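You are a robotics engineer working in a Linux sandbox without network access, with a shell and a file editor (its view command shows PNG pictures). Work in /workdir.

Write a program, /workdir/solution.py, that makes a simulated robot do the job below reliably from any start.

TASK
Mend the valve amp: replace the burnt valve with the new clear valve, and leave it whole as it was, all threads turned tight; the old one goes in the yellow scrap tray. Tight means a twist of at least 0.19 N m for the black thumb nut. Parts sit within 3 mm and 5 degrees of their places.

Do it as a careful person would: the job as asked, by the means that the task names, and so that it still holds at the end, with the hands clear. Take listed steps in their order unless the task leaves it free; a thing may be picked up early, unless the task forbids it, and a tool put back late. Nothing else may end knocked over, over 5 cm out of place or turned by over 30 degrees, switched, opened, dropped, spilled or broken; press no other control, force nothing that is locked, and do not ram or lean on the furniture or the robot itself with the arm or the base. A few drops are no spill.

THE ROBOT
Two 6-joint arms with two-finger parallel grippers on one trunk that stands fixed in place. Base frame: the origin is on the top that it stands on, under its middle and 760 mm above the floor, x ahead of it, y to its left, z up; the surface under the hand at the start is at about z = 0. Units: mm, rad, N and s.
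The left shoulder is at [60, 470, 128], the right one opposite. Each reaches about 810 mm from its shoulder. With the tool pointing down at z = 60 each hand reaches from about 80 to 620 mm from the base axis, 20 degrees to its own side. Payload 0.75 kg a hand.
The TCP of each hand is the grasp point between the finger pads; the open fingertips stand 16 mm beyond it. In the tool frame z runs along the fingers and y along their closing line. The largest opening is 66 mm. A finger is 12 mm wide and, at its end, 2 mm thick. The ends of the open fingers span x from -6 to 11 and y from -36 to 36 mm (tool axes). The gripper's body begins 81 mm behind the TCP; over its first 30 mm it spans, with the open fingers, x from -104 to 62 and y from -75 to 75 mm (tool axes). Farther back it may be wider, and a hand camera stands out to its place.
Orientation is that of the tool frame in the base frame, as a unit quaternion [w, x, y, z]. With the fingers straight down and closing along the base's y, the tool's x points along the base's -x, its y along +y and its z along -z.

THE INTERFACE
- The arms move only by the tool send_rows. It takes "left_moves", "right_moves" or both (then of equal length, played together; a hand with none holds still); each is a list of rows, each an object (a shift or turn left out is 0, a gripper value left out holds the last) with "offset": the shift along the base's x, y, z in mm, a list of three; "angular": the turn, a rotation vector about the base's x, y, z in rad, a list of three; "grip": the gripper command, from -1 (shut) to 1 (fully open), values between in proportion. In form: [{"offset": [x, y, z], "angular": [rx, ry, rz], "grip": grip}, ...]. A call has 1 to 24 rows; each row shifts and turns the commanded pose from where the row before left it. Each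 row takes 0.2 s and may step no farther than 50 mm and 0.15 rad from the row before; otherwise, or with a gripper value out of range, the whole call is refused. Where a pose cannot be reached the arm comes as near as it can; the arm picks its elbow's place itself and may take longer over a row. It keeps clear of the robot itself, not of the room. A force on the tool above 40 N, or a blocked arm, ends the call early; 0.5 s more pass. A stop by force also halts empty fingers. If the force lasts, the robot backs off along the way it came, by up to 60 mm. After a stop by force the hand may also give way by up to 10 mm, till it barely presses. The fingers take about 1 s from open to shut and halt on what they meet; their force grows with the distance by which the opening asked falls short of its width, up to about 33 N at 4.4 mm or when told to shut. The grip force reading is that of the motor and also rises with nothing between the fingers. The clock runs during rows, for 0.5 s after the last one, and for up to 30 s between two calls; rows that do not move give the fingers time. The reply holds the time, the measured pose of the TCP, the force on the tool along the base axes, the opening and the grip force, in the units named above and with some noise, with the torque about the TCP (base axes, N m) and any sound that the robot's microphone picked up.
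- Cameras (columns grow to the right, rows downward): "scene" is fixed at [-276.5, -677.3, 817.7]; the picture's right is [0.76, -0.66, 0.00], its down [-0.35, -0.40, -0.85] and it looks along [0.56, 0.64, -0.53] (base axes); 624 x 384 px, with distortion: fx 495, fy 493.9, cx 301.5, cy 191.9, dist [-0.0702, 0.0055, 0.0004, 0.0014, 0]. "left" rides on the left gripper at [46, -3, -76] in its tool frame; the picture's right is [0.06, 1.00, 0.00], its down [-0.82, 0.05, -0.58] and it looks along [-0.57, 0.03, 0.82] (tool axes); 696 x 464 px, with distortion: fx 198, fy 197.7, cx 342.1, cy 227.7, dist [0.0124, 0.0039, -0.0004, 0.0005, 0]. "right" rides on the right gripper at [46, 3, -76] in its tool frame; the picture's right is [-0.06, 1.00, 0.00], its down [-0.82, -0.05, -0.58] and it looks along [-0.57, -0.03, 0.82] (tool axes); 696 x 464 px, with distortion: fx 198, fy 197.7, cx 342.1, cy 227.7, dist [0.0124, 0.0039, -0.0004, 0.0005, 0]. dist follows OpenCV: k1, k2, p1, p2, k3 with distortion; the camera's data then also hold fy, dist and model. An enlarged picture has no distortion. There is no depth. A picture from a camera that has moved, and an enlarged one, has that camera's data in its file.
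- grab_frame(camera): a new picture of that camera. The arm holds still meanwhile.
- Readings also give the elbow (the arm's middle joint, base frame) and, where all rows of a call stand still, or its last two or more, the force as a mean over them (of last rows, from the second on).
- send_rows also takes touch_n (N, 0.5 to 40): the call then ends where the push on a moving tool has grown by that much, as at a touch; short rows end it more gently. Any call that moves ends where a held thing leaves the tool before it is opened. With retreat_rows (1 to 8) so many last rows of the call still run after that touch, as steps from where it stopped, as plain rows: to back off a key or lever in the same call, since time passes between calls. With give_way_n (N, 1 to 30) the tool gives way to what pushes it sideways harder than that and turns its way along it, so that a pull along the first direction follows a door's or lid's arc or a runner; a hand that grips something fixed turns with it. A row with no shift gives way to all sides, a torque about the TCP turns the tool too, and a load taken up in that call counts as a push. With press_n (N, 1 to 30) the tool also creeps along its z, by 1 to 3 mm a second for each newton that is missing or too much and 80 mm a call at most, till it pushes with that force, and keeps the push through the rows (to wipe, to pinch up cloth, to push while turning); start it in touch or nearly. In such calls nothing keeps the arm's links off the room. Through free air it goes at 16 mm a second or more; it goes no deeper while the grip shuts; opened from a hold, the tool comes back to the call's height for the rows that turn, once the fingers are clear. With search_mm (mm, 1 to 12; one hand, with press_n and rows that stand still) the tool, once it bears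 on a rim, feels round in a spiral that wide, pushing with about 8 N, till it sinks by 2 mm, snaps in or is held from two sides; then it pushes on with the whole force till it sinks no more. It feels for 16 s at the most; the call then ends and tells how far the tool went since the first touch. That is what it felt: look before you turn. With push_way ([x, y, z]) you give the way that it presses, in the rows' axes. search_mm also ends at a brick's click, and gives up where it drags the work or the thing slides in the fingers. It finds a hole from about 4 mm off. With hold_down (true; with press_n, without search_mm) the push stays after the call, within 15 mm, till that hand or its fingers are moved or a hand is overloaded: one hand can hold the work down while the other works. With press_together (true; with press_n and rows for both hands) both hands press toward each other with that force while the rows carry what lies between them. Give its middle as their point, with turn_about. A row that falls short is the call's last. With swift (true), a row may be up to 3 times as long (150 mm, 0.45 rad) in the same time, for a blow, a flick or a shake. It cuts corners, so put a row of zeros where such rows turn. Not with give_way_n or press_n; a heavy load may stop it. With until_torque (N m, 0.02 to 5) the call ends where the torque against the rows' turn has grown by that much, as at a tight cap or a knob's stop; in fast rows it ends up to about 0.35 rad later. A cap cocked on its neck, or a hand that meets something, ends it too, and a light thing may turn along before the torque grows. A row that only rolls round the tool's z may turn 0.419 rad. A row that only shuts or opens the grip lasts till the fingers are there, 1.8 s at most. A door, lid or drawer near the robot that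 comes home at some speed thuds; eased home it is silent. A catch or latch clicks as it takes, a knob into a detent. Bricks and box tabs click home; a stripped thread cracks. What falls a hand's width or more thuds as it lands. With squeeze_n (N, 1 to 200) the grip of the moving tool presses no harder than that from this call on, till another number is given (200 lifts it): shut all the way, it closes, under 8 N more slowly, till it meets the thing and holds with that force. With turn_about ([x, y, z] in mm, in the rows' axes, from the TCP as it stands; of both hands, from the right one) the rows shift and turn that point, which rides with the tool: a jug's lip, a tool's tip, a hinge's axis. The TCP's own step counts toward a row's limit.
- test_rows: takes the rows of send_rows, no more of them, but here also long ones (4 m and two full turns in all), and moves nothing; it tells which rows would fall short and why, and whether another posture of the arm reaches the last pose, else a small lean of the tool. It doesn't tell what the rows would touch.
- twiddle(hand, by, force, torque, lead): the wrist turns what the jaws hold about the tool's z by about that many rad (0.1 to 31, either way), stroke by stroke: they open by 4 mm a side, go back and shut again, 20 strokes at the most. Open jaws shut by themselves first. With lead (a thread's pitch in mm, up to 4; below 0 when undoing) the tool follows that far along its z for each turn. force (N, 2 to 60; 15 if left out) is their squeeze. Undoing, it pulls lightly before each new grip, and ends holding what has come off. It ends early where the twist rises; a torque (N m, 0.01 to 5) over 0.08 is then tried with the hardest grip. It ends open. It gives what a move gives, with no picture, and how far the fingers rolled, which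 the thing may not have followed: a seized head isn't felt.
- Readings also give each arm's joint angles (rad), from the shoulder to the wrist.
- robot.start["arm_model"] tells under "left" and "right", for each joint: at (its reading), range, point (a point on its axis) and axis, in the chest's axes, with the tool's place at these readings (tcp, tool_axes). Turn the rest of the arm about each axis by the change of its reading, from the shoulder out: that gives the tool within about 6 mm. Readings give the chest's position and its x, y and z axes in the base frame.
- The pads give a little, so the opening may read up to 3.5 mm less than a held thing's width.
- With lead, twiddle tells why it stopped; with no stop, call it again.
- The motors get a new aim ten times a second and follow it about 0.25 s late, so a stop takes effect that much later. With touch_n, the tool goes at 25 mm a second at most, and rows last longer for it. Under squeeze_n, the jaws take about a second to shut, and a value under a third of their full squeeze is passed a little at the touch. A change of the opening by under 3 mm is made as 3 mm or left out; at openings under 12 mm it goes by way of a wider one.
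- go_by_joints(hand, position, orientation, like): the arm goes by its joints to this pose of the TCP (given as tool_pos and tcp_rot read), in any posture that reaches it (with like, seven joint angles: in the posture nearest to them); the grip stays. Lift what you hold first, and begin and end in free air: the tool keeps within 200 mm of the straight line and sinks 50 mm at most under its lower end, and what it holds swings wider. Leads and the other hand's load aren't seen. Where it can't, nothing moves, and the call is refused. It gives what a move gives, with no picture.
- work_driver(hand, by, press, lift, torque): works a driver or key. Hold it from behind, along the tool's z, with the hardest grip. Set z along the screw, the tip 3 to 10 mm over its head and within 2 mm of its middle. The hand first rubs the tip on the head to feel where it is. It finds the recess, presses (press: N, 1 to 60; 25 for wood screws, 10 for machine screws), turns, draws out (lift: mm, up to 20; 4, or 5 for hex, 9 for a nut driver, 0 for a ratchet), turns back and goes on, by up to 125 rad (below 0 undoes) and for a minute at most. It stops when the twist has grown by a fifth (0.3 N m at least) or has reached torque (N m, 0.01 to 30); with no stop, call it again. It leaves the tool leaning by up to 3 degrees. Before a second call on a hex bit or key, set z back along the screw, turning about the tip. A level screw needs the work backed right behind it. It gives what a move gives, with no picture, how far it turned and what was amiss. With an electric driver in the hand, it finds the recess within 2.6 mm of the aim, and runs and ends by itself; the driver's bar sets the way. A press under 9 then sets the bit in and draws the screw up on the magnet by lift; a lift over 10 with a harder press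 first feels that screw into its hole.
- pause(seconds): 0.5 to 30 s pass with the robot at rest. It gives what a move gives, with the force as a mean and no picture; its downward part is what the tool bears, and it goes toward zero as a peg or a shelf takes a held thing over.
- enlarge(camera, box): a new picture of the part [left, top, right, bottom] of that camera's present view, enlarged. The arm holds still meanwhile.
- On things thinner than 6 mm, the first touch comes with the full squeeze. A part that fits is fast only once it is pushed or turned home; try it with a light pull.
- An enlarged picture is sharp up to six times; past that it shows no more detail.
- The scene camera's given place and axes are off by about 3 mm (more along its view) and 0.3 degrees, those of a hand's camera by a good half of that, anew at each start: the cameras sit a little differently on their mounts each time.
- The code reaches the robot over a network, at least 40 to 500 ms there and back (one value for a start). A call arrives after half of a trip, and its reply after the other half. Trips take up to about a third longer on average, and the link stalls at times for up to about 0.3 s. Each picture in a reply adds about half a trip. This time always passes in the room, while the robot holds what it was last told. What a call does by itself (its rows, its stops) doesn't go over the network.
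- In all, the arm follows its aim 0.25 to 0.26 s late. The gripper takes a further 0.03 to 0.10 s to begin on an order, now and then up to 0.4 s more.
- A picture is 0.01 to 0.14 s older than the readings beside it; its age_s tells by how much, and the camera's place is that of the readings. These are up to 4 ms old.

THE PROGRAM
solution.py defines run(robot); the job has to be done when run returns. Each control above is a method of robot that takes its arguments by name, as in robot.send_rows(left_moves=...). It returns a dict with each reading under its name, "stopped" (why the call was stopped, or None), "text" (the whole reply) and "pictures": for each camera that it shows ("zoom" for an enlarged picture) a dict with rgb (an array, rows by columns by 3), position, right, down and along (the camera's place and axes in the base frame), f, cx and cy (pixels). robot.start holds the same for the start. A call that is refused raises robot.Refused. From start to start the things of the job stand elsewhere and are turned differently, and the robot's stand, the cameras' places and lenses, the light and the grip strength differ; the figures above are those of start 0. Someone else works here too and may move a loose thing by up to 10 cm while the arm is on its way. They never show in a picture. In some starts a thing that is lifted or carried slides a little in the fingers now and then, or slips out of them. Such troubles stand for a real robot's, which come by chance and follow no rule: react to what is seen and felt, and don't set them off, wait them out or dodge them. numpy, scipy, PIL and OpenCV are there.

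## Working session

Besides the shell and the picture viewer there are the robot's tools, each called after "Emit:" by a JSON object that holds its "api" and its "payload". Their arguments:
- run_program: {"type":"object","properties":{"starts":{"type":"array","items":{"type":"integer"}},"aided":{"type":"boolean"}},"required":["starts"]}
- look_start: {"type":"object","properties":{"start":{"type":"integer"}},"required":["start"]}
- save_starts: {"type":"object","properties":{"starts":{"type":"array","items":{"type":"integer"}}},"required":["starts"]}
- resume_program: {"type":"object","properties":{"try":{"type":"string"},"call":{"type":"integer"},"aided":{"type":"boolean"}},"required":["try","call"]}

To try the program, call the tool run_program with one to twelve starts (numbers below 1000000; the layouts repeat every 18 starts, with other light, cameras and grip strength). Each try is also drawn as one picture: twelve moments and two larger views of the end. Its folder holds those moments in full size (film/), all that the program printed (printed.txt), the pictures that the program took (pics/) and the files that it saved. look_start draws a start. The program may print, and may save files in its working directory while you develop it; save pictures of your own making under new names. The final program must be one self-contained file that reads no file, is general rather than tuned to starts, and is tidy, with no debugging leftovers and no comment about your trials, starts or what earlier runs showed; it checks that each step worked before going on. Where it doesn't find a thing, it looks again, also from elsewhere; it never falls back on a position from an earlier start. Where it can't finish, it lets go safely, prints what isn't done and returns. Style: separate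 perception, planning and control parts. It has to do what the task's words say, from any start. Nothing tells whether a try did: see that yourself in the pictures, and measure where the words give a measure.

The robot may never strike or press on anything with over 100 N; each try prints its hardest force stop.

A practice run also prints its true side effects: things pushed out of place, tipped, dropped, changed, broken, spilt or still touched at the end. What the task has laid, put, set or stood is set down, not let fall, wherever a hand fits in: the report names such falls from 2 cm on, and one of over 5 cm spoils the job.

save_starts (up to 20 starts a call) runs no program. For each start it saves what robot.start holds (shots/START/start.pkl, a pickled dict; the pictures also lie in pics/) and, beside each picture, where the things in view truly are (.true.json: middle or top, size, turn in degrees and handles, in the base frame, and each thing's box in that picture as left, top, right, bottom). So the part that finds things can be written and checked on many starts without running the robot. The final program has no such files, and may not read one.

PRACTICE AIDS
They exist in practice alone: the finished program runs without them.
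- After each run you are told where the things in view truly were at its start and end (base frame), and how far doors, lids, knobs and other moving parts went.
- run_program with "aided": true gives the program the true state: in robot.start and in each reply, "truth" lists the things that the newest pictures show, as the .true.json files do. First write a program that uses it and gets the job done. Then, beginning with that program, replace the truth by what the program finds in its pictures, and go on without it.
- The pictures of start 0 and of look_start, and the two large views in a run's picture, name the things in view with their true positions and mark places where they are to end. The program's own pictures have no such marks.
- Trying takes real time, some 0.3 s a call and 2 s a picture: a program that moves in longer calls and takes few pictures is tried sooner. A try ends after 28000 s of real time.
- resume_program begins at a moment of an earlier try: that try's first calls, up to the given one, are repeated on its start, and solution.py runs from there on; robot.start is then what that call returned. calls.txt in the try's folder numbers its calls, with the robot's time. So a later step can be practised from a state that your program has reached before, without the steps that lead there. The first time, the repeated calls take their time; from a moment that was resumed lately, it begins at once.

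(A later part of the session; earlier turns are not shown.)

View /workdir/v/n.png

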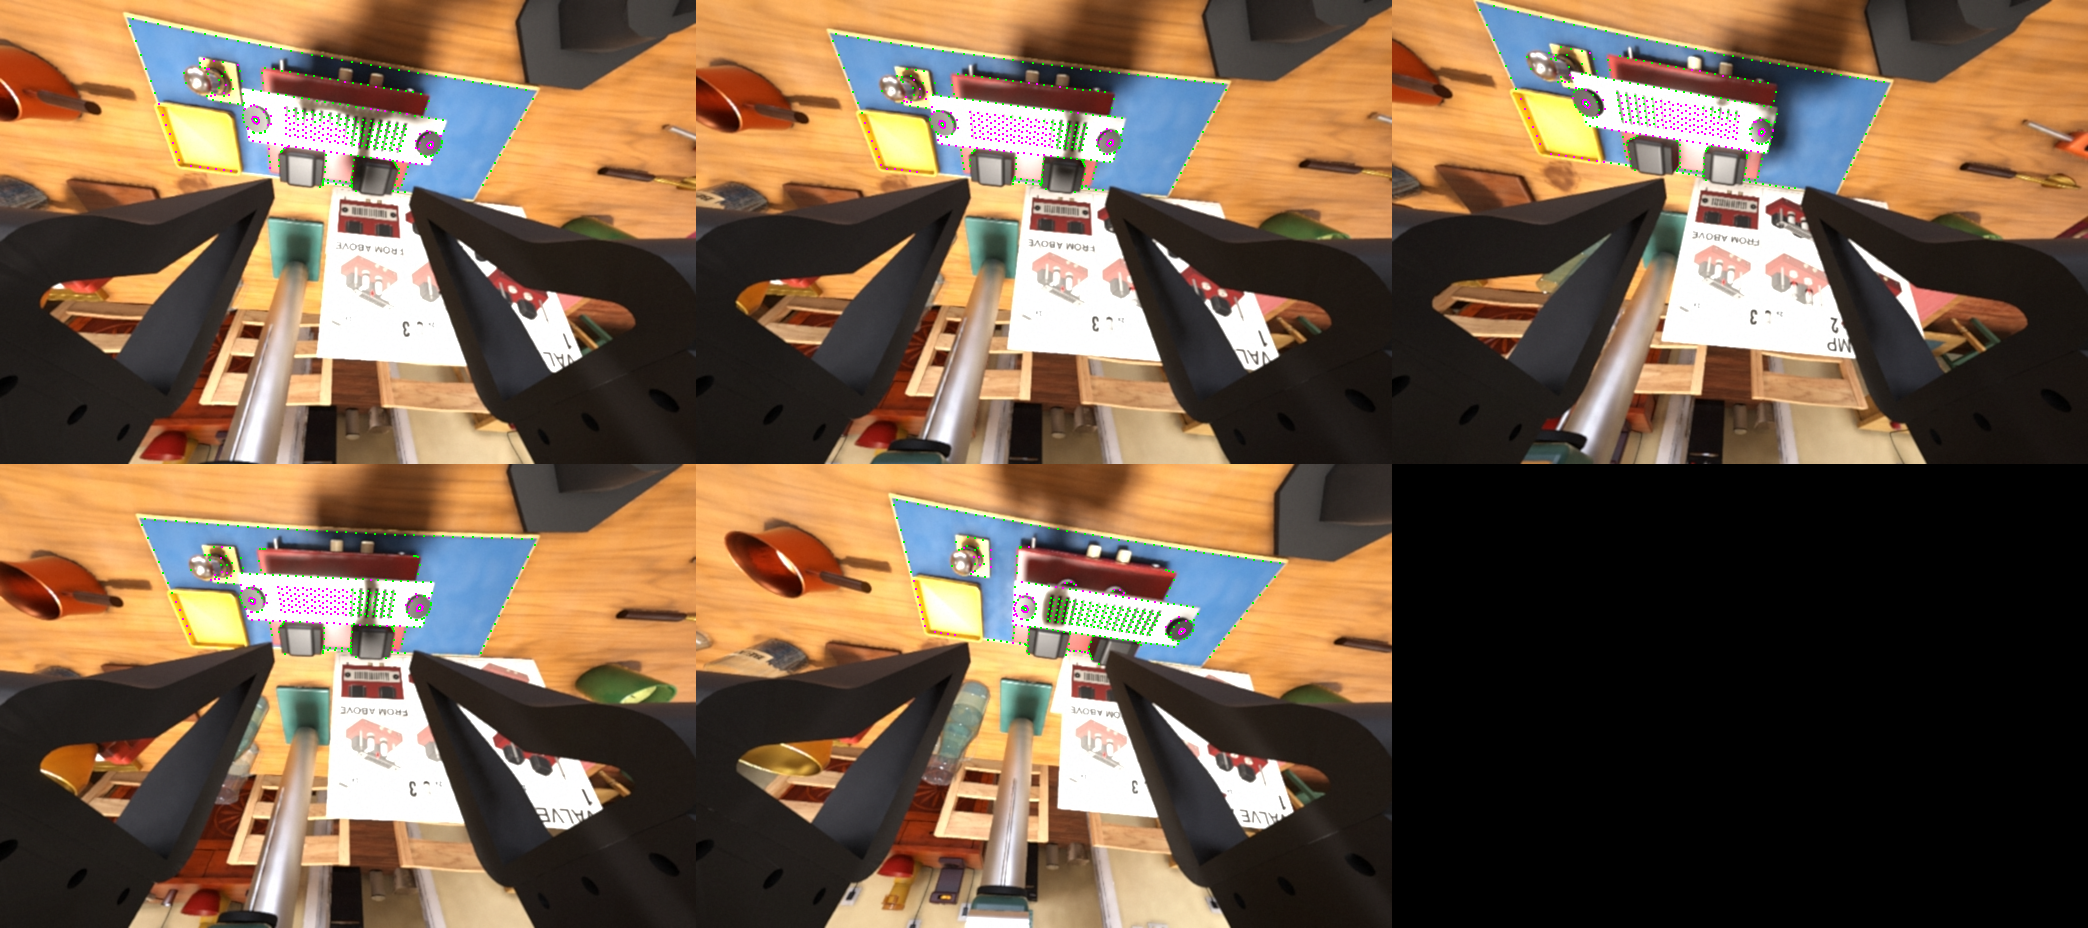

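```bash
cd /workdir && ls && wc -l src/*.py && cat src/p3_perception.py
```

```text
__pycache__
bak
dev
old
pics
runs
shots
solution.py
src
start0
v
   166 src/p1_geometry.py
   124 src/p2_parts.py
   384 src/p3_perception.py
   447 src/p3_search.py
   329 src/p4_planning.py
   235 src/p5_control.py
   602 src/p6_job.py
  2287 total


# ======================================================================================
# Perception
# ======================================================================================

def brightness(rgb):
    return rgb.sum(-1) + 45.0


CUES = {
    "blue": lambda c: 3 * (c[..., 2] - c[..., 0]) / brightness(c),
    "warm": lambda c: 3 * (c[..., 0] - c[..., 2]) / brightness(c),
    "red": lambda c: 3 * (c[..., 0] - (c[..., 1] + c[..., 2]) / 2) / brightness(c),
    "light": lambda c: np.log(brightness(c)),
    "dark": lambda c: -np.log(brightness(c)),
}


def hue_within(centre, width, least_saturation, least_value):
    return lambda h, s, v: (abs(wrap(h - centre, 360)) < width) & (s > least_saturation) & (v > least_value)


def dips(layer, share):
    """Where a layer of a picture is below this share of what it is round about."""
    return layer < share * cv2.morphologyEx(layer, cv2.MORPH_CLOSE, np.ones((35, 35), np.uint8))


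COLOURS = {
    "red": hue_within(0, 13, 0.4, 0.1),
    "blue": hue_within(210, 30, 0.2, 0.08),
    "warm": hue_within(45, 23, 0.1, 0.15),
    "yellow": hue_within(56, 10, 0.45, 0.3),
    "glaring": lambda h, s, v: v > 0.9,
    "grey": lambda h, s, v: s * v < 0.22 * v + 0.03,
    "dark": lambda h, s, v: dips(v, 0.65),
    "dull": lambda h, s, v: np.mean([dips(v, 0.65), dips(s, 0.6), dips(s * v, 0.45)], axis=0),
}


class Picture:
    """One picture with its lens. Points are given in the camera's own frame."""

    def __init__(self, data):
        self.rgb = np.asarray(data["rgb"], np.float32)
        self.size = np.array(self.rgb.shape[1::-1])
        self.focal = np.array([data["f"], data.get("fy", data["f"])])
        self.centre = np.array([data["cx"], data["cy"]])
        self.dist = np.array(data.get("dist", np.zeros(5)), float)
        self.pose = axes_frame([data["right"], data["down"], data["along"]], data["position"])
        self.lens = np.eye(4)

    def project(self, points):
        depth = np.maximum(points[..., 2], 1.0)
        x, y = points[..., 0] / depth, points[..., 1] / depth
        k1, k2, p1, p2, k3 = self.dist
        r2 = np.minimum(x * x + y * y, 6.0)
        gain = 1 + r2 * (k1 + r2 * (k2 + r2 * k3))
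        bent = np.stack([x * gain + 2 * p1 * x * y + p2 * (r2 + 2 * x * x),
                         y * gain + 2 * p2 * x * y + p1 * (r2 + 2 * y * y)], -1)
        return bent * self.focal + self.centre

    def shows(self, points, border=4):
        pixels = self.project(points)
        inside = np.all((pixels > border) & (pixels < self.size - 1 - border), axis=-1)
        return inside & (points[..., 2] > 15)

    def colours(self, pixels):
        pixels = pixels.astype(np.float32)
        return cv2.remap(self.rgb, pixels[..., 0], pixels[..., 1], cv2.INTER_LINEAR,
                         borderMode=cv2.BORDER_REPLICATE)

    def mask(self, colour):
        """Where the picture has this colour."""
        smooth = cv2.GaussianBlur(self.rgb, (0, 0), 0.8) / 255
        return COLOURS[colour](*cv2.split(cv2.cvtColor(smooth, cv2.COLOR_RGB2HSV)))

    def find_edges(self, pixels, normals, cue, reach):
        """Searches along each outward normal; gives the way to the best edge, and its strength."""
        steps = np.arange(-reach - 4, reach + 4.01, 0.5)
        lines = pixels[:, None] + steps[:, None] * normals[:, None]
        along = normals[:, None, ::-1] * (-1, 1)
        profile = sum(self.colours(lines + k * along) for k in (-1, 0, 1)) / 3
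        change = 2 * gaussian_filter1d(profile, 1.5, axis=1, order=1)
        if cue == "any":
            strength = 1.7 * norm(change, axis=2) / gaussian_filter1d(brightness(profile), 3, axis=1)
        else:
            strength = -2 * gaussian_filter1d(CUES[cue](profile), 2, axis=1, order=1)
        rows = np.arange(len(pixels))
        best = 8 + np.argmax((strength * np.exp(-0.35 * (steps / reach) ** 2))[:, 8:-8], axis=1)
        slope = np.einsum("nsc,nc->ns", change, profile[rows, best + 4] - profile[rows, best - 4])
        near = best[:, None] + np.arange(-3, 4)
        peak = near[rows, np.argmax(slope[rows[:, None], near], axis=1)]
        before, at, after = (slope[rows, peak + k] for k in (-1, 0, 1))
        fraction = np.clip(0.5 * (before - after) / np.minimum(before - 2 * at + after, -1e-6), -1, 1)
        return steps[peak] + 0.5 * fraction, strength[rows, best]


class Body:
    """A rigid thing whose pose is estimated, relative to the thing that carries it."""

    def __init__(self, name, solids, slot):
        self.name, self.kind, self.solids, self.slot = name, name.split()[-1], solids, slot
        self.parent, self.seat, self.located, self.last_seen = None, np.eye(4), False, np.zeros(3)


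class World:
    """One Kalman filter over the arm's reading errors, the camera's mount and all parts' poses."""

    JOINT_ERROR = np.array([1.5, 1.5, 1.5, 2.5, 2.5, 3.0]) * DEG
    HAND_ERROR = np.array([0.7, 0.7, 0.7, 0.4 * DEG, 0.4 * DEG, 0.4 * DEG])
    MOUNT_ERROR = np.array([2.0, 2.0, 2.0, 0.2 * DEG, 0.2 * DEG, 0.2 * DEG])

    def __init__(self, chain, mount):
        self.chain, self.joints, self.opening = chain, chain.zero, 66.0
        self.roll = mount[0, 0]
        self.state, self.cov = np.zeros(6), np.diag(self.JOINT_ERROR ** 2)
        self.bodies = []
        self.hand, self.camera = self.add("hand", []), self.add("camera", [])
        self.put(self.hand, None, np.eye(4), self.HAND_ERROR)
        self.put(self.camera, self.hand, mount, self.MOUNT_ERROR)

    def add(self, name, solids):
        body = Body(name, solids, slice(len(self.state), len(self.state) + 6))
        self.state, self.cov = np.pad(self.state, (0, 6)), np.pad(self.cov, (0, 6))
        self.bodies.append(body)
        return body

    @property
    def parts(self):
        return [body for body in self.bodies if body.solids and body.located]

    def put(self, body, parent, seat, doubt):
        """Starts a body's estimate anew, at this pose on this parent."""
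        body.parent, body.seat, body.located = parent, seat, True
        self.state[body.slot] = self.cov[body.slot] = self.cov[:, body.slot] = 0
        self.loosen(body, doubt)

    def loosen(self, body, doubt):
        self.cov[body.slot, body.slot] += np.diag(np.square(doubt))

    def snapshot(self):
        return self.state.copy(), self.cov.copy(), [(body.parent, body.seat, body.located) for body in self.bodies]

    def restore(self, snapshot):
        self.state, self.cov = snapshot[0].copy(), snapshot[1].copy()
        for body, placing in zip(self.bodies, snapshot[2]):
            body.parent, body.seat, body.located = placing

    def follow(self, joints, opening):
        """Takes new joint readings; what was known of the hand's local error fades as it moves."""
        kept, slot = np.exp(-norm(joints - self.joints) / 0.3), self.hand.slot
        self.joints, self.opening = joints, opening
        self.state[slot] *= kept
        self.cov[slot] *= kept
        self.cov[:, slot] *= kept
        self.loosen(self.hand, self.HAND_ERROR * np.sqrt(1 - kept ** 2))

    def layout(self, state):
        """Each body's pose, and how it moves with the state."""
        result = {None: (np.eye(4), np.zeros((6, len(state))))}

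        def place(body):
            if body not in result:
                base, sway = place(body.parent)
                sway = sway.copy()
                if body is self.hand:
                    base, sway[:, :6] = self.chain.forward(self.joints + state[:6])
                pose = base @ body.seat @ small(state[body.slot])
                sway[:, body.slot] = twist_map(frame((base @ body.seat)[:3, :3], pose[:3, 3]))
                result[body] = pose, sway
            return result[body]

        for body in self.bodies:
            place(body)
        return result

    def pose(self, body, on=None):
        layout = self.layout(self.state)
        return inverse(layout[on][0]) @ layout[body][0]

    def joints_for(self, pose, near):
        """The joint readings at which the hand truly has this pose, or None."""
        offsets = self.state[:6]
        joints = self.chain.solve(pose @ inverse(small(self.state[self.hand.slot])), near + offsets)
        return None if joints is None else joints - offsets

    def behind_fingers(self, points):
        """Which points (camera frame) lie behind the fingers, at their present opening."""
        x, y = np.moveaxis(points[..., :2] / np.maximum(points[..., 2:], 1.0), -1, 0)
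        across, down = abs(x + self.roll * y), y - self.roll * x + 0.228
        tip = self.opening * 0.0052
        return (down > -0.04 + 0.08 * (across - tip)) & (across > tip * (1 + 1.08 * np.maximum(down, 0)) - 0.035)


class Edges:
    """Points on a solid's outline (in its body's frame), and where the picture shows them."""

    def __init__(self, body, solid, points, pixels, normals, found):
        self.body, self.solid, self.points = body, solid, points
        self.pixels, self.normals, self.found = pixels, normals, found


class Fit:
    """Brings the outlines of the parts onto the edges in a picture of the hand's camera."""

    SPACING = 6.0

    def __init__(self, world, picture):
        self.world, self.picture = world, picture
        self.state, self.cov, self.edges = world.state, world.cov, []

    def outline(self, solid, to_view):
        """Evenly spread points of a solid's silhouette, with their pixels and outward normals."""
        corners = apply(to_view, solid.points)
        if corners[:, 2].max() < 15:
            return None
        eye = inverse(to_view)[:3, 3]
        towards = solid.points - eye
        axis = -solid.facing if solid.planes is None else -solid.planes[np.argmax(solid.planes @ np.r_[eye, 1]), :3]
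        grazing = 0.15 * norm(towards, axis=1).min() if solid.planes is None else 1
        if (towards @ axis).min() < grazing:
            return None
        side = np.cross(axis, np.eye(3)[np.argmin(abs(axis))])
        flat = towards @ np.column_stack([side, np.cross(axis, side)]) / (towards @ axis)[:, None]
        ring = solid.points[ConvexHull(flat).vertices]
        ring = np.vstack([ring, ring[:1]])
        run = np.r_[0, np.cumsum(norm(np.diff(ring, axis=0), axis=1))]
        depth = max(norm(towards, axis=1).min(), 60.0)
        count = int(np.clip(run[-1] * self.picture.focal[0] / depth / self.SPACING, 12, 260))
        at = (np.arange(count) + 0.5) * run[-1] / count
        points, ahead, behind = (np.column_stack([np.interp(at + d, run, c, period=run[-1]) for c in ring.T])
                                 for d in (0, 0.4 * run[-1] / count, -0.4 * run[-1] / count))
        straight = norm(ahead - behind, axis=1) > 0.77 * run[-1] / count
        keep = straight & self.picture.shows(apply(to_view, points))
        pixels, ahead, behind = (self.picture.project(apply(to_view, p[keep])) for p in (points, ahead, behind))
        normals = (ahead - behind)[:, ::-1] * (1, -1)
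        return points[keep], pixels, normals / (norm(normals, axis=1, keepdims=True) + 1e-9)

    def hidden(self, points, layout, margin=0.0):
        """Which of these points (base frame) the fingers or other solids hide from the camera."""
        camera = layout[self.world.camera][0]
        result = self.world.behind_fingers(apply(inverse(camera), points))
        for body in self.world.parts:
            to_body = inverse(layout[body][0])
            eye, ends = apply(to_body, camera[:3, 3]), apply(to_body, points)
            length = norm(ends - eye, axis=1)
            for solid in body.solids:
                if solid.planes is None or not solid.opaque:
                    continue
                height = solid.planes @ np.r_[eye, 1] - margin
                rate = (ends - eye) @ solid.planes[:, :3].T
                cross = -height / np.where(abs(rate) < 1e-9, 1e-9, rate)
                enters = np.where(rate < 0, cross, 0).max(1)
                leaves = np.where(rate >= 0, cross, np.inf).min(1)
                result |= (enters < leaves) & (enters < 1 - (1.5 + 2 * margin) / length)
        return result

    def visible(self, solids):
        """What is in view of the outlines of these (body, solid) pairs: body, solid, points, pixels, normals."""
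        layout = self.world.layout(self.state)
        to_camera = inverse(layout[self.world.camera][0] @ self.picture.lens)
        drawn = [(body, solid, self.outline(solid, to_camera @ layout[body][0])) for body, solid in solids]
        drawn = [(body, solid, outline) for body, solid, outline in drawn if outline and len(outline[0])]
        if not drawn:
            return []
        points = [apply(layout[body][0], outline[0]) for body, _, outline in drawn]
        seen = np.split(~self.hidden(np.vstack(points), layout), np.cumsum([len(each) for each in points])[:-1])
        return [(body, solid, *(values[keep] for values in outline))
                for (body, solid, outline), keep in zip(drawn, seen) if keep.any()]

    def match(self, reach):
        """Looks for the edges of all solids that can't be mistaken within this reach (pixels)."""
        layout, solids = self.world.layout(self.state), []
        for body in self.world.parts:
            for solid in body.solids:
                depth = norm(apply(layout[body][0], solid.points.mean(0)) - layout[self.world.camera][0][:3, 3])
                if solid.cue and reach <= max(2.5, solid.clear * self.picture.focal[0] / depth):
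                    solids.append((body, solid))
        self.edges = []
        for body, solid, points, pixels, normals in self.visible(solids):
            way, strength = self.picture.find_edges(pixels, normals, solid.cue, reach)
            self.edges.append(Edges(body, solid, points, pixels + way[:, None] * normals, normals, strength > 0.04))

    def slide(self, body, reach):
        """Shifts a body's outline sideways by up to reach mm. Gives the best contrast along it, and that shift."""
        steps = np.arange(-reach, reach + 0.1, 1.5)
        shifts = np.stack(np.meshgrid(steps, steps, [0.0]), -1).reshape(-1, 3)
        to_camera = inverse(self.world.pose(self.world.camera) @ self.picture.lens)
        total, count = np.zeros(len(shifts)), 20
        for _, solid, points, _, normals in self.visible([(body, solid) for solid in body.solids if solid.cue]):
            pixels = self.picture.project(apply(to_camera, apply(self.world.pose(body), points) + shifts[:, None]))
            across = normals * self.picture.focal[0] / 300
            inner, outer = self.picture.colours(pixels - across), self.picture.colours(pixels + across)
            contrast = (1.7 * norm(inner - outer, axis=-1) / brightness((inner + outer) / 2) if solid.cue == "any"
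                        else CUES[solid.cue](inner) - CUES[solid.cue](outer))
            total, count = total + np.clip(contrast, 0, 0.4).sum(1), count + len(points)
        return total.max() / count, shifts[np.argmax(total)]

    def misfit(self, edges, layout):
        """The misfit in pixels, its change with the state, and the misfit that is to be expected."""
        (pose, sway), (camera, camera_sway) = layout[edges.body], layout[self.world.camera]
        camera = camera @ self.picture.lens
        points = apply(pose, edges.points)
        seen = apply(inverse(camera), points)
        error = np.sum((self.picture.project(seen) - edges.pixels) * edges.normals, axis=1)
        scale = self.picture.focal[0] / seen[:, 2:]
        pull = scale * np.column_stack([edges.normals, -np.sum(edges.normals * seen[:, :2], axis=1) / seen[:, 2]])
        pull = pull @ camera[:3, :3].T
        slope = np.hstack([pull, np.cross(points, pull)]) @ (sway - camera_sway)
        return error, slope, np.hypot(0.35, 0.15 * norm(pull, axis=1))

    def solve(self, reach):
        prior, cov = self.world.state, self.world.cov
        for _ in range(4 if self.edges else 0):
            layout = self.world.layout(self.state)
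            error, slope, noise = map(np.concatenate, zip(*(self.misfit(e, layout) for e in self.edges)))
            noise = np.maximum(noise, reach / 8)
            weight = np.concatenate([e.found for e in self.edges]) / (1 + (error / noise) ** 2) / (3 * noise) ** 2
            information = slope.T @ (slope * weight[:, None])
            self.cov = np.linalg.solve(np.eye(len(prior)) + cov @ information, cov)
            self.state = prior + self.cov @ (slope.T @ (weight * (slope @ (self.state - prior) - error)))

    def doubt(self):
        """The angle by which the least certain part may lie off its expected place in the view."""
        layout, angles = self.world.layout(self.state), [1.2 * DEG]
        camera, camera_sway = layout[self.world.camera]
        for body in self.world.parts:
            pose, sway = layout[body]
            sway, way = sway - camera_sway, pose[:3, 3] - camera[:3, 3]
            sway = np.cross((sway[:3] + np.cross(sway[3:].T, pose[:3, 3]).T).T, way / (way @ way))
            angles.append(2 * np.sqrt(np.trace(sway.T @ self.cov @ sway)))
        return min(max(angles), 6 * DEG)

    def track(self):
        """Fits from coarse to fine."""
        reach = self.doubt() * self.picture.focal[0]
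        while True:
            self.match(max(round(reach), 2))
            self.solve(reach)
            if reach < 1.5:
                return self
            reach *= 0.55

    def agreement(self, *things):
        """How many outline points of these bodies or solids are in view, and the share that lies on edges."""
        layout, good = self.world.layout(self.state), [np.zeros(0)]
        for edges in self.edges:
            if edges.body in things or edges.solid in things:
                error, _, noise = self.misfit(edges, layout)
                good.append(edges.found & (abs(error) < 2 * noise))
        good = np.concatenate(good)
        return len(good), good.sum() / max(len(good), 1)

    def shows(self, thing, share=0.55):
        count, good = self.agreement(thing)
        return count >= 12 and good >= share

    def score(self, *bodies):
        count, good = self.agreement(*bodies)
        return count * (good - 0.4)

    def accept(self):
        self.world.state, self.world.cov = self.state.copy(), (self.cov + self.cov.T) / 2


class FingerFit(Fit):
    """Brings the outline of the fingers onto the edges in a picture, which tells how the camera sits on the hand."""

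    def doubt(self):
        return 7 * DEG

    def match(self, reach):
        world, layout = self.world, self.world.layout(self.state)
        to_camera, self.edges = inverse(layout[world.camera][0]) @ layout[world.hand][0], []
        for side in (-1, 1):
            for start, end in (FINGER_EDGES + (0, world.opening / 2, 0)) * (1, side, 1):
                points = np.linspace(start, end, 2 + int(norm(end - start) / 2.5))
                pixels = self.picture.project(apply(to_camera, points))
                way = pixels[-1] - pixels[0]
                normals = np.tile(way[::-1] * (-side, side) / norm(way), (len(points), 1))
                ways, strength = self.picture.find_edges(pixels, normals, "dark", reach)
                self.edges.append(Edges(world.hand, None, points, pixels + ways[:, None] * normals, normals,
                                        strength > 0.06))
```

```bash
cd /workdir && cat src/p3_search.py
```

```text
class Plan:
    """A level slice of the room around a point, as one picture shows it."""

    def __init__(self, picture, camera, centre, reach, cell, blocked=None):
        steps = np.arange(-reach, reach + 0.1, cell)
        self.cell, self.points = cell, centre + np.stack(np.meshgrid(steps, steps, [0.0]), -1)[:, :, 0]
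        seen = apply(inverse(camera @ picture.lens), self.points)
        self.pixels = picture.project(seen).astype(np.float32)
        self.valid = picture.shows(seen, 0)
        if blocked:
            self.valid[self.valid.copy()] = ~blocked(self.points[self.valid])

    def of(self, image):
        values = cv2.remap(image.astype(np.float32), self.pixels[..., 0], self.pixels[..., 1], cv2.INTER_LINEAR)
        return values * self.valid

    def within(self, pose, half):
        return np.all(abs(apply(inverse(pose), self.points)[..., :2]) < half, axis=-1)

    def find(self, values, half, band, count=1):
        """The best places for a rectangle (or a disc, given one radius) high in value, with a low band round it."""
        size = int((norm(half) + band) / self.cell)
        grid = np.stack(np.meshgrid(*[np.arange(-size, size + 1) * self.cell] * 2), -1)
        yaws = np.arange(0, np.pi, 3 * DEG) if len(half) == 2 else [0.0]
        scores = []
        for yaw in yaws:
            local = abs(grid @ rot((0, 0, yaw))[:2, :2]) if len(half) == 2 else norm(grid, axis=-1, keepdims=True)
            outside = (local - half).max(-1)
            kernel = ((outside < 0) * 2.0 - (outside < band)) / (outside < 0).sum()
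            scores.append(cv2.filter2D(values.astype(np.float32), -1, kernel, borderType=cv2.BORDER_CONSTANT))
        turns, best = np.argmax(scores, axis=0), np.max(scores, axis=0)
        places = []
        for _ in range(count):
            at = np.unravel_index(np.argmax(best), best.shape)
            places.append((float(best[at]), upright(self.points[at], yaws[turns[at]])))
            best[norm(self.points - self.points[at], axis=-1) < 1.7 * max(half)] = -np.inf
        return places


def by_score(rated):
    """The items of (score, item) pairs, best first."""
    return [item for _, item in sorted(rated, key=lambda pair: -pair[0])]


def find_mats(picture, camera, blocked=None):
    """The scores and poses, up to a half turn, of what looks like a blue mat with something red on it."""
    plan, over = (Plan(picture, camera, (300, 0, MAT_HEIGHT + z), 750, 6, blocked) for z in (0, CHASSIS_HEIGHT))
    red = over.of(picture.mask("red"))
    return [(score, pose) for score, pose in plan.find(plan.of(picture.mask("blue")), MAT_HALF, 60, 3)
            if score > 0.08 and red[over.within(pose, np.subtract(MAT_HALF, 20))].mean() > 0.02]


def find_bars(picture):
    """The pixels of the two ends of each slim dark patch, once in either order."""
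    labels = cv2.connectedComponents(picture.mask("dark").astype(np.uint8), connectivity=4)[1]
    bars = []
    for rows, columns in value_indices(labels, ignore_value=0).values():
        if len(rows) > 20:
            (across, along), axes = np.linalg.eigh(np.cov(columns, rows))
            if along > 4 * across and len(rows) > 9 * np.sqrt(abs(along * across)):
                ends = (columns.mean(), rows.mean()) + np.outer((-1, 1), np.sqrt(3 * along) * axes[:, 1])
                bars += [ends.ravel(), ends[::-1].ravel()]
    return np.reshape(bars, (-1, 4))


def find_grilles(picture):
    """The rows of five or more evenly spaced bars, each as the pixels of its bars' ends."""
    bars, rows, used = find_bars(picture), [], set()
    near = cKDTree(bars)
    for first in range(len(bars) if len(bars) >= 10 else 0):
        for second in near.query(bars[first], 3)[1][1:]:
            row = [first, second]
            while True:
                step = bars[row[-1]] - bars[row[-2]]
                miss, following = near.query(bars[row[-1]] + step)
                if miss >= 0.35 * norm(step) or following in row:
                    break
                row.append(following)
            rows.append(np.array(row))
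    for row in sorted(rows, key=len, reverse=True):
        if len(row) >= 5 and used.isdisjoint(row // 2):
            used.update(row // 2)
            yield bars[row].reshape(-1, 2)


def slotted_poses(picture, view):
    """The poses at which some of the guard's slots look like a row of bars in a picture taken from this pose."""
    lens = np.array([[picture.focal[0], 0, picture.centre[0]], [0, picture.focal[1], picture.centre[1]], [0, 0, 1]])
    for pixels in find_grilles(picture):
        count = len(pixels) // 2
        ends = np.array([(side * SLOT_HALF[0], slot * SLOT_PITCH, 0) for slot in range(count) for side in (-1, 1)])
        for turn, origin in zip(*cv2.solvePnPGeneric(ends, pixels, lens, picture.dist, flags=cv2.SOLVEPNP_IPPE)[1:3]):
            pose = frame(rot(turn), origin.ravel())
            if pose[:3, 2] @ pose[:3, 3] > 0:
                pose = pose @ frame(rot((0, np.pi, 0)))
            yield from (view @ pose @ shift(y=-slot * SLOT_PITCH) for slot in SLOTS if slot + count - 1 in SLOTS)


def underside_poses(picture, view):
    """The poses at which a level end of the upturned guard looks like the edge of something grey in a close-up."""
    lines = cv2.createLineSegmentDetector().detect(picture.rgb.min(-1).astype(np.uint8))[0]
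    grey, slopes = picture.mask("grey"), [frame(rot((slope * DEG, 0, 0))) for slope in range(-54, 55, 6)]
    for pixels in np.reshape([] if lines is None else lines, (-1, 2, 2)):
        rays = np.c_[(pixels - picture.centre) / picture.focal, (1, 1)] @ view[:3, :3].T
        rays /= abs(rays[:, 2:])
        corners = view[:3, 3] + rays * (2 * GUARD_HALF[0] - 1) / norm(rays[1] - rays[0])
        for x, y, _ in corners - corners[::-1]:
            end = upright(corners.mean(0), np.arctan2(y, x))
            inside = apply(inverse(view) @ end, [(-12, 14, 0), (12, 14, 0), (0, 40, 0)])
            if -40 < end[2, 3] < STUD_HEIGHT + 20 and picture.shows(inside).all():
                columns, rows = picture.project(inside).astype(int).T
                if grey[rows, columns].all():
                    yield from (end @ slope @ shift(0, GUARD_HALF[1], GUARD_DEPTH) @ UNDERSIDE for slope in slopes)


class Sign:
    """How a loose part shows from above: as a patch of a colour, so far over its support.

    The part has one of the given poses on that patch, shifted by up to reach. It counts as found
    where the given share of its outline lies on edges, in a picture with the given zoom.
    """

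    def __init__(self, colour, half, height, poses, reach, doubt, share, zoom=3.0):
        self.colour, self.half, self.height = colour, half, height
        self.poses, self.reach, self.doubt, self.share, self.zoom = poses, reach, doubt, share, zoom


def lying(length, yaw=0.0, slope=0.0):
    """The pose of a round part that lies with its middle at the origin, or with one end propped up from there."""
    middle = upright((0, 0, 0.45 * length * abs(slope)), yaw)
    return middle @ frame(rot((0, slope - np.pi / 2, 0))) @ shift(z=-length / 2)


FALLEN_NUTS = [shift(z=-8.0), *(raised(lying(NUT_HEIGHT, yaw * DEG), NUT_RADIUS - 8.0) for yaw in range(0, 360, 15))]
UNDERSIDE = frame(rot((0, np.pi, 0)), (0, 0, -GUARD_DEPTH))
FALLEN_VALVES = [lying(VALVE_HEIGHT, yaw * DEG, slope * DEG) @ shift(z=18)
                 for yaw in range(0, 360, 8) for slope in (-22, 0, 22, 42)]
SIGNS = {
    "nut": Sign("dull", (NUT_RADIUS + 3,), 8.0, FALLEN_NUTS, 7.5, spread(2.5, 3, 4), 0.66, 5.5),
    "guard": Sign("grey", GUARD_HALF, GUARD_DEPTH, [shift()], 6, spread(4, 6, 8, 4), 0.68),
    "valve": Sign("dark", (VALVE_RADIUS + 3,), VALVE_RADIUS, FALLEN_VALVES, 21, (5, 2, 3, 4 * DEG, 10 * DEG, 0), 0.54),
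}


class Bench(World):
    """The world of this job: a board with the amp, a spare valve and the scrap tray on it."""

    GRIP_PLAY = np.array([0.4, 0, 1.0, 0, 0.6 * DEG, 0])

    def __init__(self, chain, mount):
        super().__init__(chain, mount)
        self.board, self.amp = self.add("board", BOARD), self.add("amp", AMP)
        self.guard, self.tray = self.add("guard", GUARD), self.add("tray", TRAY)
        self.nuts = [self.add("thumb nut", NUT) for _ in STUDS]
        self.valves = [self.add("fitted valve", VALVE) for _ in SOCKETS]
        self.spare = self.add("new valve", CLEAR_VALVE)
        self.taken_from = None

    @property
    def held(self):
        return next((body for body in self.parts if body.parent is self.hand), None)

    def take(self, body):
        """From now on the part goes with the hand, midway between the fingers."""
        self.taken_from, seat = (body.parent, self.pose(body, body.parent)), self.pose(body, self.hand)
        seat[1, 3] = seat[1, 2] * (seat[:3, 2] @ seat[:3, 3])
        self.put(body, self.hand, seat, spread(0.2, 0.5, 0.4, 0.5 * (body is self.guard)))

    def lose(self, body):
        """Gives a part up for lost. What is left of its estimate is the place where it last rested."""
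        body.last_seen = self.middle(body)
        rest = self.taken_from if body is self.held else (body.parent, self.pose(body, body.parent))
        self.put(body, *rest, spread(0, 0))
        body.located = False

    def lies(self, body):
        return body is not self.guard and tilt_of(self.pose(body)) > 45 * DEG

    def on_edge(self, body):
        return body is self.guard and abs(self.pose(body, self.hand if body is self.held else None)[2, 0]) > 0.6

    def upturned(self, body):
        return body is self.guard and not self.on_edge(body) and self.pose(body)[2, 2] < 0

    def on_rim(self, body):
        return body.kind == "nut" and body is not self.held and self.lies(body)

    def middle(self, body, on=None):
        return apply(self.pose(body, on), {"valve": VALVE_MIDDLE, "nut": NUT_HEIGHT / 2}.get(body.kind, 0) * UP)

    def offset(self, body, seat):
        """How far a part lies beside and over a seat on the amp, and by how much it is turned from it."""
        pose = inverse(seat) @ self.pose(body, self.amp)
        turn = norm(rotvec(pose[:3, :3])) if body is self.guard else tilt_of(pose)
        return norm(pose[:2, 3]), pose[2, 3], turn

    def sits(self, body, seat, height=11.0):
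        """Whether a part is on a seat of the amp, or at most so far over it."""
        beside, over, turn = self.offset(body, seat)
        return body is not self.held and beside < 4 and over < height and turn < 10 * DEG

    def in_tray(self, body):
        middle = self.middle(body, self.tray)
        return body is not self.held and np.all(abs(middle[:2]) < np.subtract(TRAY_HALF, 15)) and middle[2] < 28

    def blocked(self, picture, by_parts=False):
        """A test for the points that the fingers hide in the present view, and the parts too if asked."""
        layout = self.layout(self.state)
        if by_parts:
            return lambda points: Fit(self, picture).hidden(points, layout, margin=2.0)
        return lambda points: self.behind_fingers(apply(inverse(layout[self.camera][0]), points))

    def plan(self, picture, centre, reach, cell, by_parts=False):
        return Plan(picture, self.pose(self.camera), centre, reach, cell, self.blocked(picture, by_parts))

    def calibrate(self, picture):
        """Takes the camera's true place on the hand from where a picture shows the empty fingers."""
        fit = FingerFit(self, picture).track()
        if fit.shows(self.hand, 0.6):
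            fit.accept()

    def update(self, picture):
        """Follows all located parts in a new picture."""
        for body in (self.board, self.amp):
            self.loosen(body, spread(0.15, 0, 0, 0.03))
        if self.guard.parent is self.amp:
            self.loosen(self.guard, spread(0.6, 0, 0, 0.25))
        if self.held:
            play = twist_map(inverse(self.held.seat)) * self.GRIP_PLAY
            self.cov[self.held.slot, self.held.slot] += play @ play.T
        fit = self.check_slide(self.check_hand(Fit(self, picture).track()))
        fit.accept()
        if self.guard.located and self.guard.parent is not self.amp:
            self.count_slots(picture)
            fit.match(2)
        return fit

    def check_hand(self, fit):
        """The fit, or a clearly better one that has the hand farther off its expected place."""
        before, (count, share) = self.snapshot(), fit.agreement(self.board, self.amp)
        if count > 40 and share < 0.6:
            self.loosen(self.hand, 5 * self.HAND_ERROR)
            freer = Fit(self, fit.picture).track()
            if freer.agreement(self.board, self.amp)[1] > 0.75:
                return freer
            self.restore(before)
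        return fit

    def check_slide(self, fit):
        """The fit, or a clearly better one that has the held part slid along the fingers, or the guard tipped."""
        before, body = self.snapshot(), self.held
        if body and not fit.shows(body, 0.8):
            seat, doubt = self.pose(body, self.hand), spread(0.2, 1.5, 0.4, 0.5 * (body is self.guard))
            seats = [raised(seat, way) for way in (-3, 2, 5, 8)]
            seats += [seat @ frame(rot((angle * DEG, 0, 0))) for angle in (-9, -6, -3, 3, 6, 9) if body is self.guard]
            guesses = [[(body, self.hand, each, doubt)] for each in seats]
            share, slid = fit.agreement(body)[1], self.choose(fit.picture, guesses, [body])
            if slid.shows(body, share + 0.12):
                return slid
            self.restore(before)
        return fit

    def count_slots(self, picture):
        """The guard also fits a picture when it is placed whole slots off; this moves it to where it fits best."""
        seat, along, rated = self.guard.seat, self.pose(self.guard, self.guard.parent)[:3, 1], []
        for slots in range(-3, 4):
            self.guard.seat, fit = shift(*slots * SLOT_PITCH * along) @ seat, Fit(self, picture)
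            fit.match(2)
            rated.append((fit.score(self.guard) + 5 * (slots == 0), self.guard.seat))
        self.guard.seat = by_score(rated)[0]

    def choose(self, picture, guesses, judged):
        """Tries each guess, a list of arguments for put, and keeps the one that fits the picture best."""
        before, trials = self.snapshot(), []
        for guess in guesses:
            self.restore(before)
            for placing in guess:
                self.put(*placing)
            fit = Fit(self, picture).track()
            trials.append((fit.score(*judged), (fit, self.snapshot())))
        fit, best = by_score(trials)[0]
        self.restore(best)
        return fit

    def mats(self, picture):
        return by_score(find_mats(picture, self.pose(self.camera), self.blocked(picture)))

    def find_amp(self, picture, mat):
        """The pose of the red chassis on or at this mat, up to a half turn, or None."""
        plan = self.plan(picture, mat[:3, 3] + CHASSIS_HEIGHT * UP, 420, 3)
        red = plan.of(picture.mask("red")) * plan.within(mat, np.add(MAT_HALF, 30))
        score, pose = plan.find(red, CHASSIS_HALF, 25)[0]
        return raised(pose, -CHASSIS_HEIGHT) if score > 0.08 else None

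    def untouched(self):
        """The placings of all parts as they are before the repair."""
        return [(self.guard, self.amp, shift(*GUARD_AT, GUARD_HEIGHT), spread(0.5, 0.05, 0.05, 0.25)),
                (self.spare, self.board, shift(*BLOCK_AT, BLOCK_HEIGHT), spread(0.5, 0.1)),
                *((nut, self.amp, shift(*at, GUARD_HEIGHT), spread(0.1, 0.1)) for nut, at in zip(self.nuts, STUDS)),
                *((valve, self.amp, shift(*at, SOCKET_HEIGHT), spread(0.1, 0.2, 0.3))
                  for valve, at in zip(self.valves, SOCKETS))]

    def discover(self, picture):
        """Locates the board and the amp in a view from above. True if they are seen beyond doubt."""
        if not self.held:
            self.calibrate(picture)
        if self.amp.located:
            fit = Fit(self, picture).track()
            if fit.shows(BOARD[0], 0.65) and fit.shows(AMP[0], 0.65):
                fit.accept()
                return True
        parts = [] if self.amp.located else self.untouched()
        turns = [upright((0, 0, 0), yaw) for yaw in (0, np.pi)]
        for mat in self.mats(picture):
            amp, before = self.find_amp(picture, mat), self.snapshot()
            if amp is None:
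                continue
            guesses = [[(self.board, None, mat @ first, spread(30, 2, 0.1, 4)),
                        (self.amp, self.board, inverse(mat @ first) @ amp @ second, spread(12, 0.1, 0.03, 3)), *parts]
                       for first in turns for second in turns]
            fit = self.choose(picture, guesses, self.bodies)
            if fit.shows(self.board, 0.65) and fit.shows(self.amp) and (not parts or fit.shows(self.guard, 0.6)):
                fit.accept()
                return True
            self.restore(before)
        return False

    def on_board(self, pose):
        """A pose at the mat's height as a seat on the board, lowered to the table where it is beside the mat."""
        seat = inverse(self.pose(self.board)) @ pose
        return seat if np.all(abs(seat[:2, 3]) < np.add(MAT_HALF, 5)) else raised(seat, -MAT_HEIGHT)

    def tray_colour(self, picture, plan):
        """Where a plan has the tray's colour. Off the mat, only a pure yellow tells it from wood."""
        pale = picture.mask("warm") | picture.mask("glaring") & ~picture.mask("blue")
        return np.where(plan.within(self.pose(self.board), MAT_HALF), plan.of(pale), plan.of(picture.mask("yellow")))

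    def find_tray(self, picture):
        """Locates the tray, if most of it is in view."""
        self.tray.located, board = False, self.pose(self.board)
        plan = self.plan(picture, board[:3, 3] + 15 * UP, 440, 3.5, by_parts=True)
        yellow = self.tray_colour(picture, plan) * plan.within(board, np.add(MAT_HALF, 130))
        score, pose = plan.find(yellow + 0.5 * ~plan.valid, TRAY_HALF, 20)[0]
        if score > 0.47:
            self.put(self.tray, self.board, self.on_board(raised(pose, -15)), spread(0, 0))
        return self.tray.located

    def tray_floor(self, picture):
        """The shares of the tray's floor, as far as it is in view, that are yellow and that something dark covers."""
        tray = self.pose(self.tray)
        plan = self.plan(picture, tray[:3, 3] + (TRAY_HEIGHT + 3) * UP, 70, 2, by_parts=True)
        floor = plan.within(tray, np.subtract(TRAY_HALF, 6)) & plan.valid
        if not floor.any():
            return 0.0, 0.0
        light = plan.of(picture.rgb.max(-1))[floor]
        return self.tray_colour(picture, plan)[floor].mean(), np.mean(light < 0.35 * np.percentile(light, 70))

    def supports(self, body):
        """The level tops that a loose part may lie on, each with its half size."""
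        tops = [(self.board, shift(-60), np.add(MAT_HALF, (90, 150))),
                (self.amp, shift(z=CHASSIS_HEIGHT), CHASSIS_HALF), (self.guard, shift(), GUARD_HALF)]
        if body is self.guard:
            tops = [tops[0], (self.amp, shift(z=GUARD_HEIGHT - GUARD_DEPTH), np.add(CHASSIS_HALF, 30))]
        return [(top, self.pose(top) @ at, half) for top, at, half in tops if top.located and top is not self.held]

    def patches(self, body, picture):
        """The patches of a picture that are likeliest to be a lost part, as poses on the board."""
        sign, rated = SIGNS[body.kind], []
        mask, hidden = picture.mask(sign.colour), self.blocked(picture, by_parts=True)
        for top, surface, half in self.supports(body):
            plan = self.plan(picture, surface[:3, 3] + sign.height * UP, max(half) + max(sign.half) + 20, 2.5)
            for score, patch in plan.find(plan.of(mask), sign.half, 6, 40):
                point = patch[:3, 3]
                if score > 0.15 and np.all(abs(apply(inverse(surface), point)[:2]) < half) and not hidden(point[None]):
                    seat = self.on_board(patch) if top is self.board else inverse(self.pose(self.board)) @ patch
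                    rated.append((score - norm((point - body.last_seen)[:2]) / 1000, seat))
        return by_score(rated)[:4]

    def likely_seats(self, body, patch, picture):
        """The poses on the board that a part may have at a patch. On other parts, a nut can only lie flat."""
        sign = SIGNS[body.kind]
        seats = [patch @ pose for pose in sign.poses]
        if body is self.guard:
            view = self.pose(self.camera, self.board) @ picture.lens
            for poses in (slotted_poses(picture, view), underside_poses(picture, view)):
                resting = [pose for pose in poses if -30 < pose[2, 3] - GUARD_HALF[1] * abs(pose[2, 1]) < STUD_HEIGHT]
                if resting:
                    return seats + resting
        return seats[:1] if body.kind == "nut" and patch[2, 3] > sign.height + 5 else seats

    def recognise(self, body, patch, picture):
        """Locates a lost part, if a close picture shows it at this patch."""
        sign, before, rated = SIGNS[body.kind], self.snapshot(), []
        for seat in self.likely_seats(body, patch, picture):
            self.put(body, self.board, seat, sign.doubt)
            contrast, way = Fit(self, picture).slide(body, sign.reach)
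            body.seat = shift(*way @ self.pose(self.board)[:3, :3]) @ seat
            rated.append((contrast + self.in_colour(body, picture), body.seat))
        self.restore(before)
        return self.confirm([(body, self.board, seat, sign.doubt) for seat in by_score(rated)[:3]], picture, sign.share)

    def recall(self, body, picture):
        """Locates a lost part, if a close picture shows it where it last rested."""
        return self.confirm([(body, body.parent, body.seat, spread(2, 2, 2, 2 * (body is self.guard)))], picture, 0.58)

    def confirm(self, placings, picture, share):
        body, before = placings[0][0], self.snapshot()
        fit = self.choose(picture, [[placing] for placing in placings], [body])
        if fit.shows(body, share) and fit.agreement(body)[0] > 40 and self.genuine(body, fit):
            fit.accept()
        else:
            self.restore(before)
        return body.located

    def genuine(self, body, fit):
        """Tells a part from others of its kind, and the guard's plain underside, by its holes, from other strips."""
        others = [other for other in self.parts if other.kind == body.kind and other is not body]
        if any(norm(self.middle(other) - self.middle(body)) < 11 for other in others):
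            return False
        if self.upturned(body):
            return fit.shows(GUARD[0], 0.65) and fit.agreement(*GUARD_HOLES)[1] > 0.6
        return self.in_colour(body, fit.picture)

    def in_colour(self, body, picture):
        """Whether a part is coloured as it should be: of the fallen valves, only the burnt one is sooty."""
        return body.kind != "valve" or not self.lies(body) or self.sooty(picture, body) != (body is self.spare)

    def light_on(self, picture, body, points):
        """The logarithm of the brightness at a grid of points on a part."""
        pose = inverse(self.pose(self.camera) @ picture.lens) @ self.pose(body)
        return CUES["light"](picture.colours(picture.project(apply(pose, points))))

    def gloss(self, picture, valve):
        """How strongly the top of a valve mirrors the room: a good valve's does, a burnt one's is dull."""
        dome = [lathe([(radius, VALVE_HEIGHT - 0.03 * radius ** 2)]) for radius in np.arange(3, 12.1, 0.5)]
        light = self.light_on(picture, valve, dome)
        return float(np.mean(abs(light[2:] - light[:-2])) + np.mean(abs(light - np.roll(light, 1, axis=1))))

    def sooty(self, picture, valve):
        """Whether the near side of a lying valve is much darker at its waist than at its top, as a burnt one's is."""
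        x, y = self.pose(self.camera, valve)[:2, 3]
        side = [GLASS_RADIUS * heading_way(np.arctan2(y, x) + turn) for turn in np.linspace(-0.7, 0.7, 9)]
        waist, top = self.light_on(picture, valve, [
            [point + (SOOT_HEIGHT + way * z) * UP for point in side for z in range(3, 16)] for way in (-1, 1)])
        return np.percentile(waist, 85) < np.percentile(top, 15) - 0.4
```

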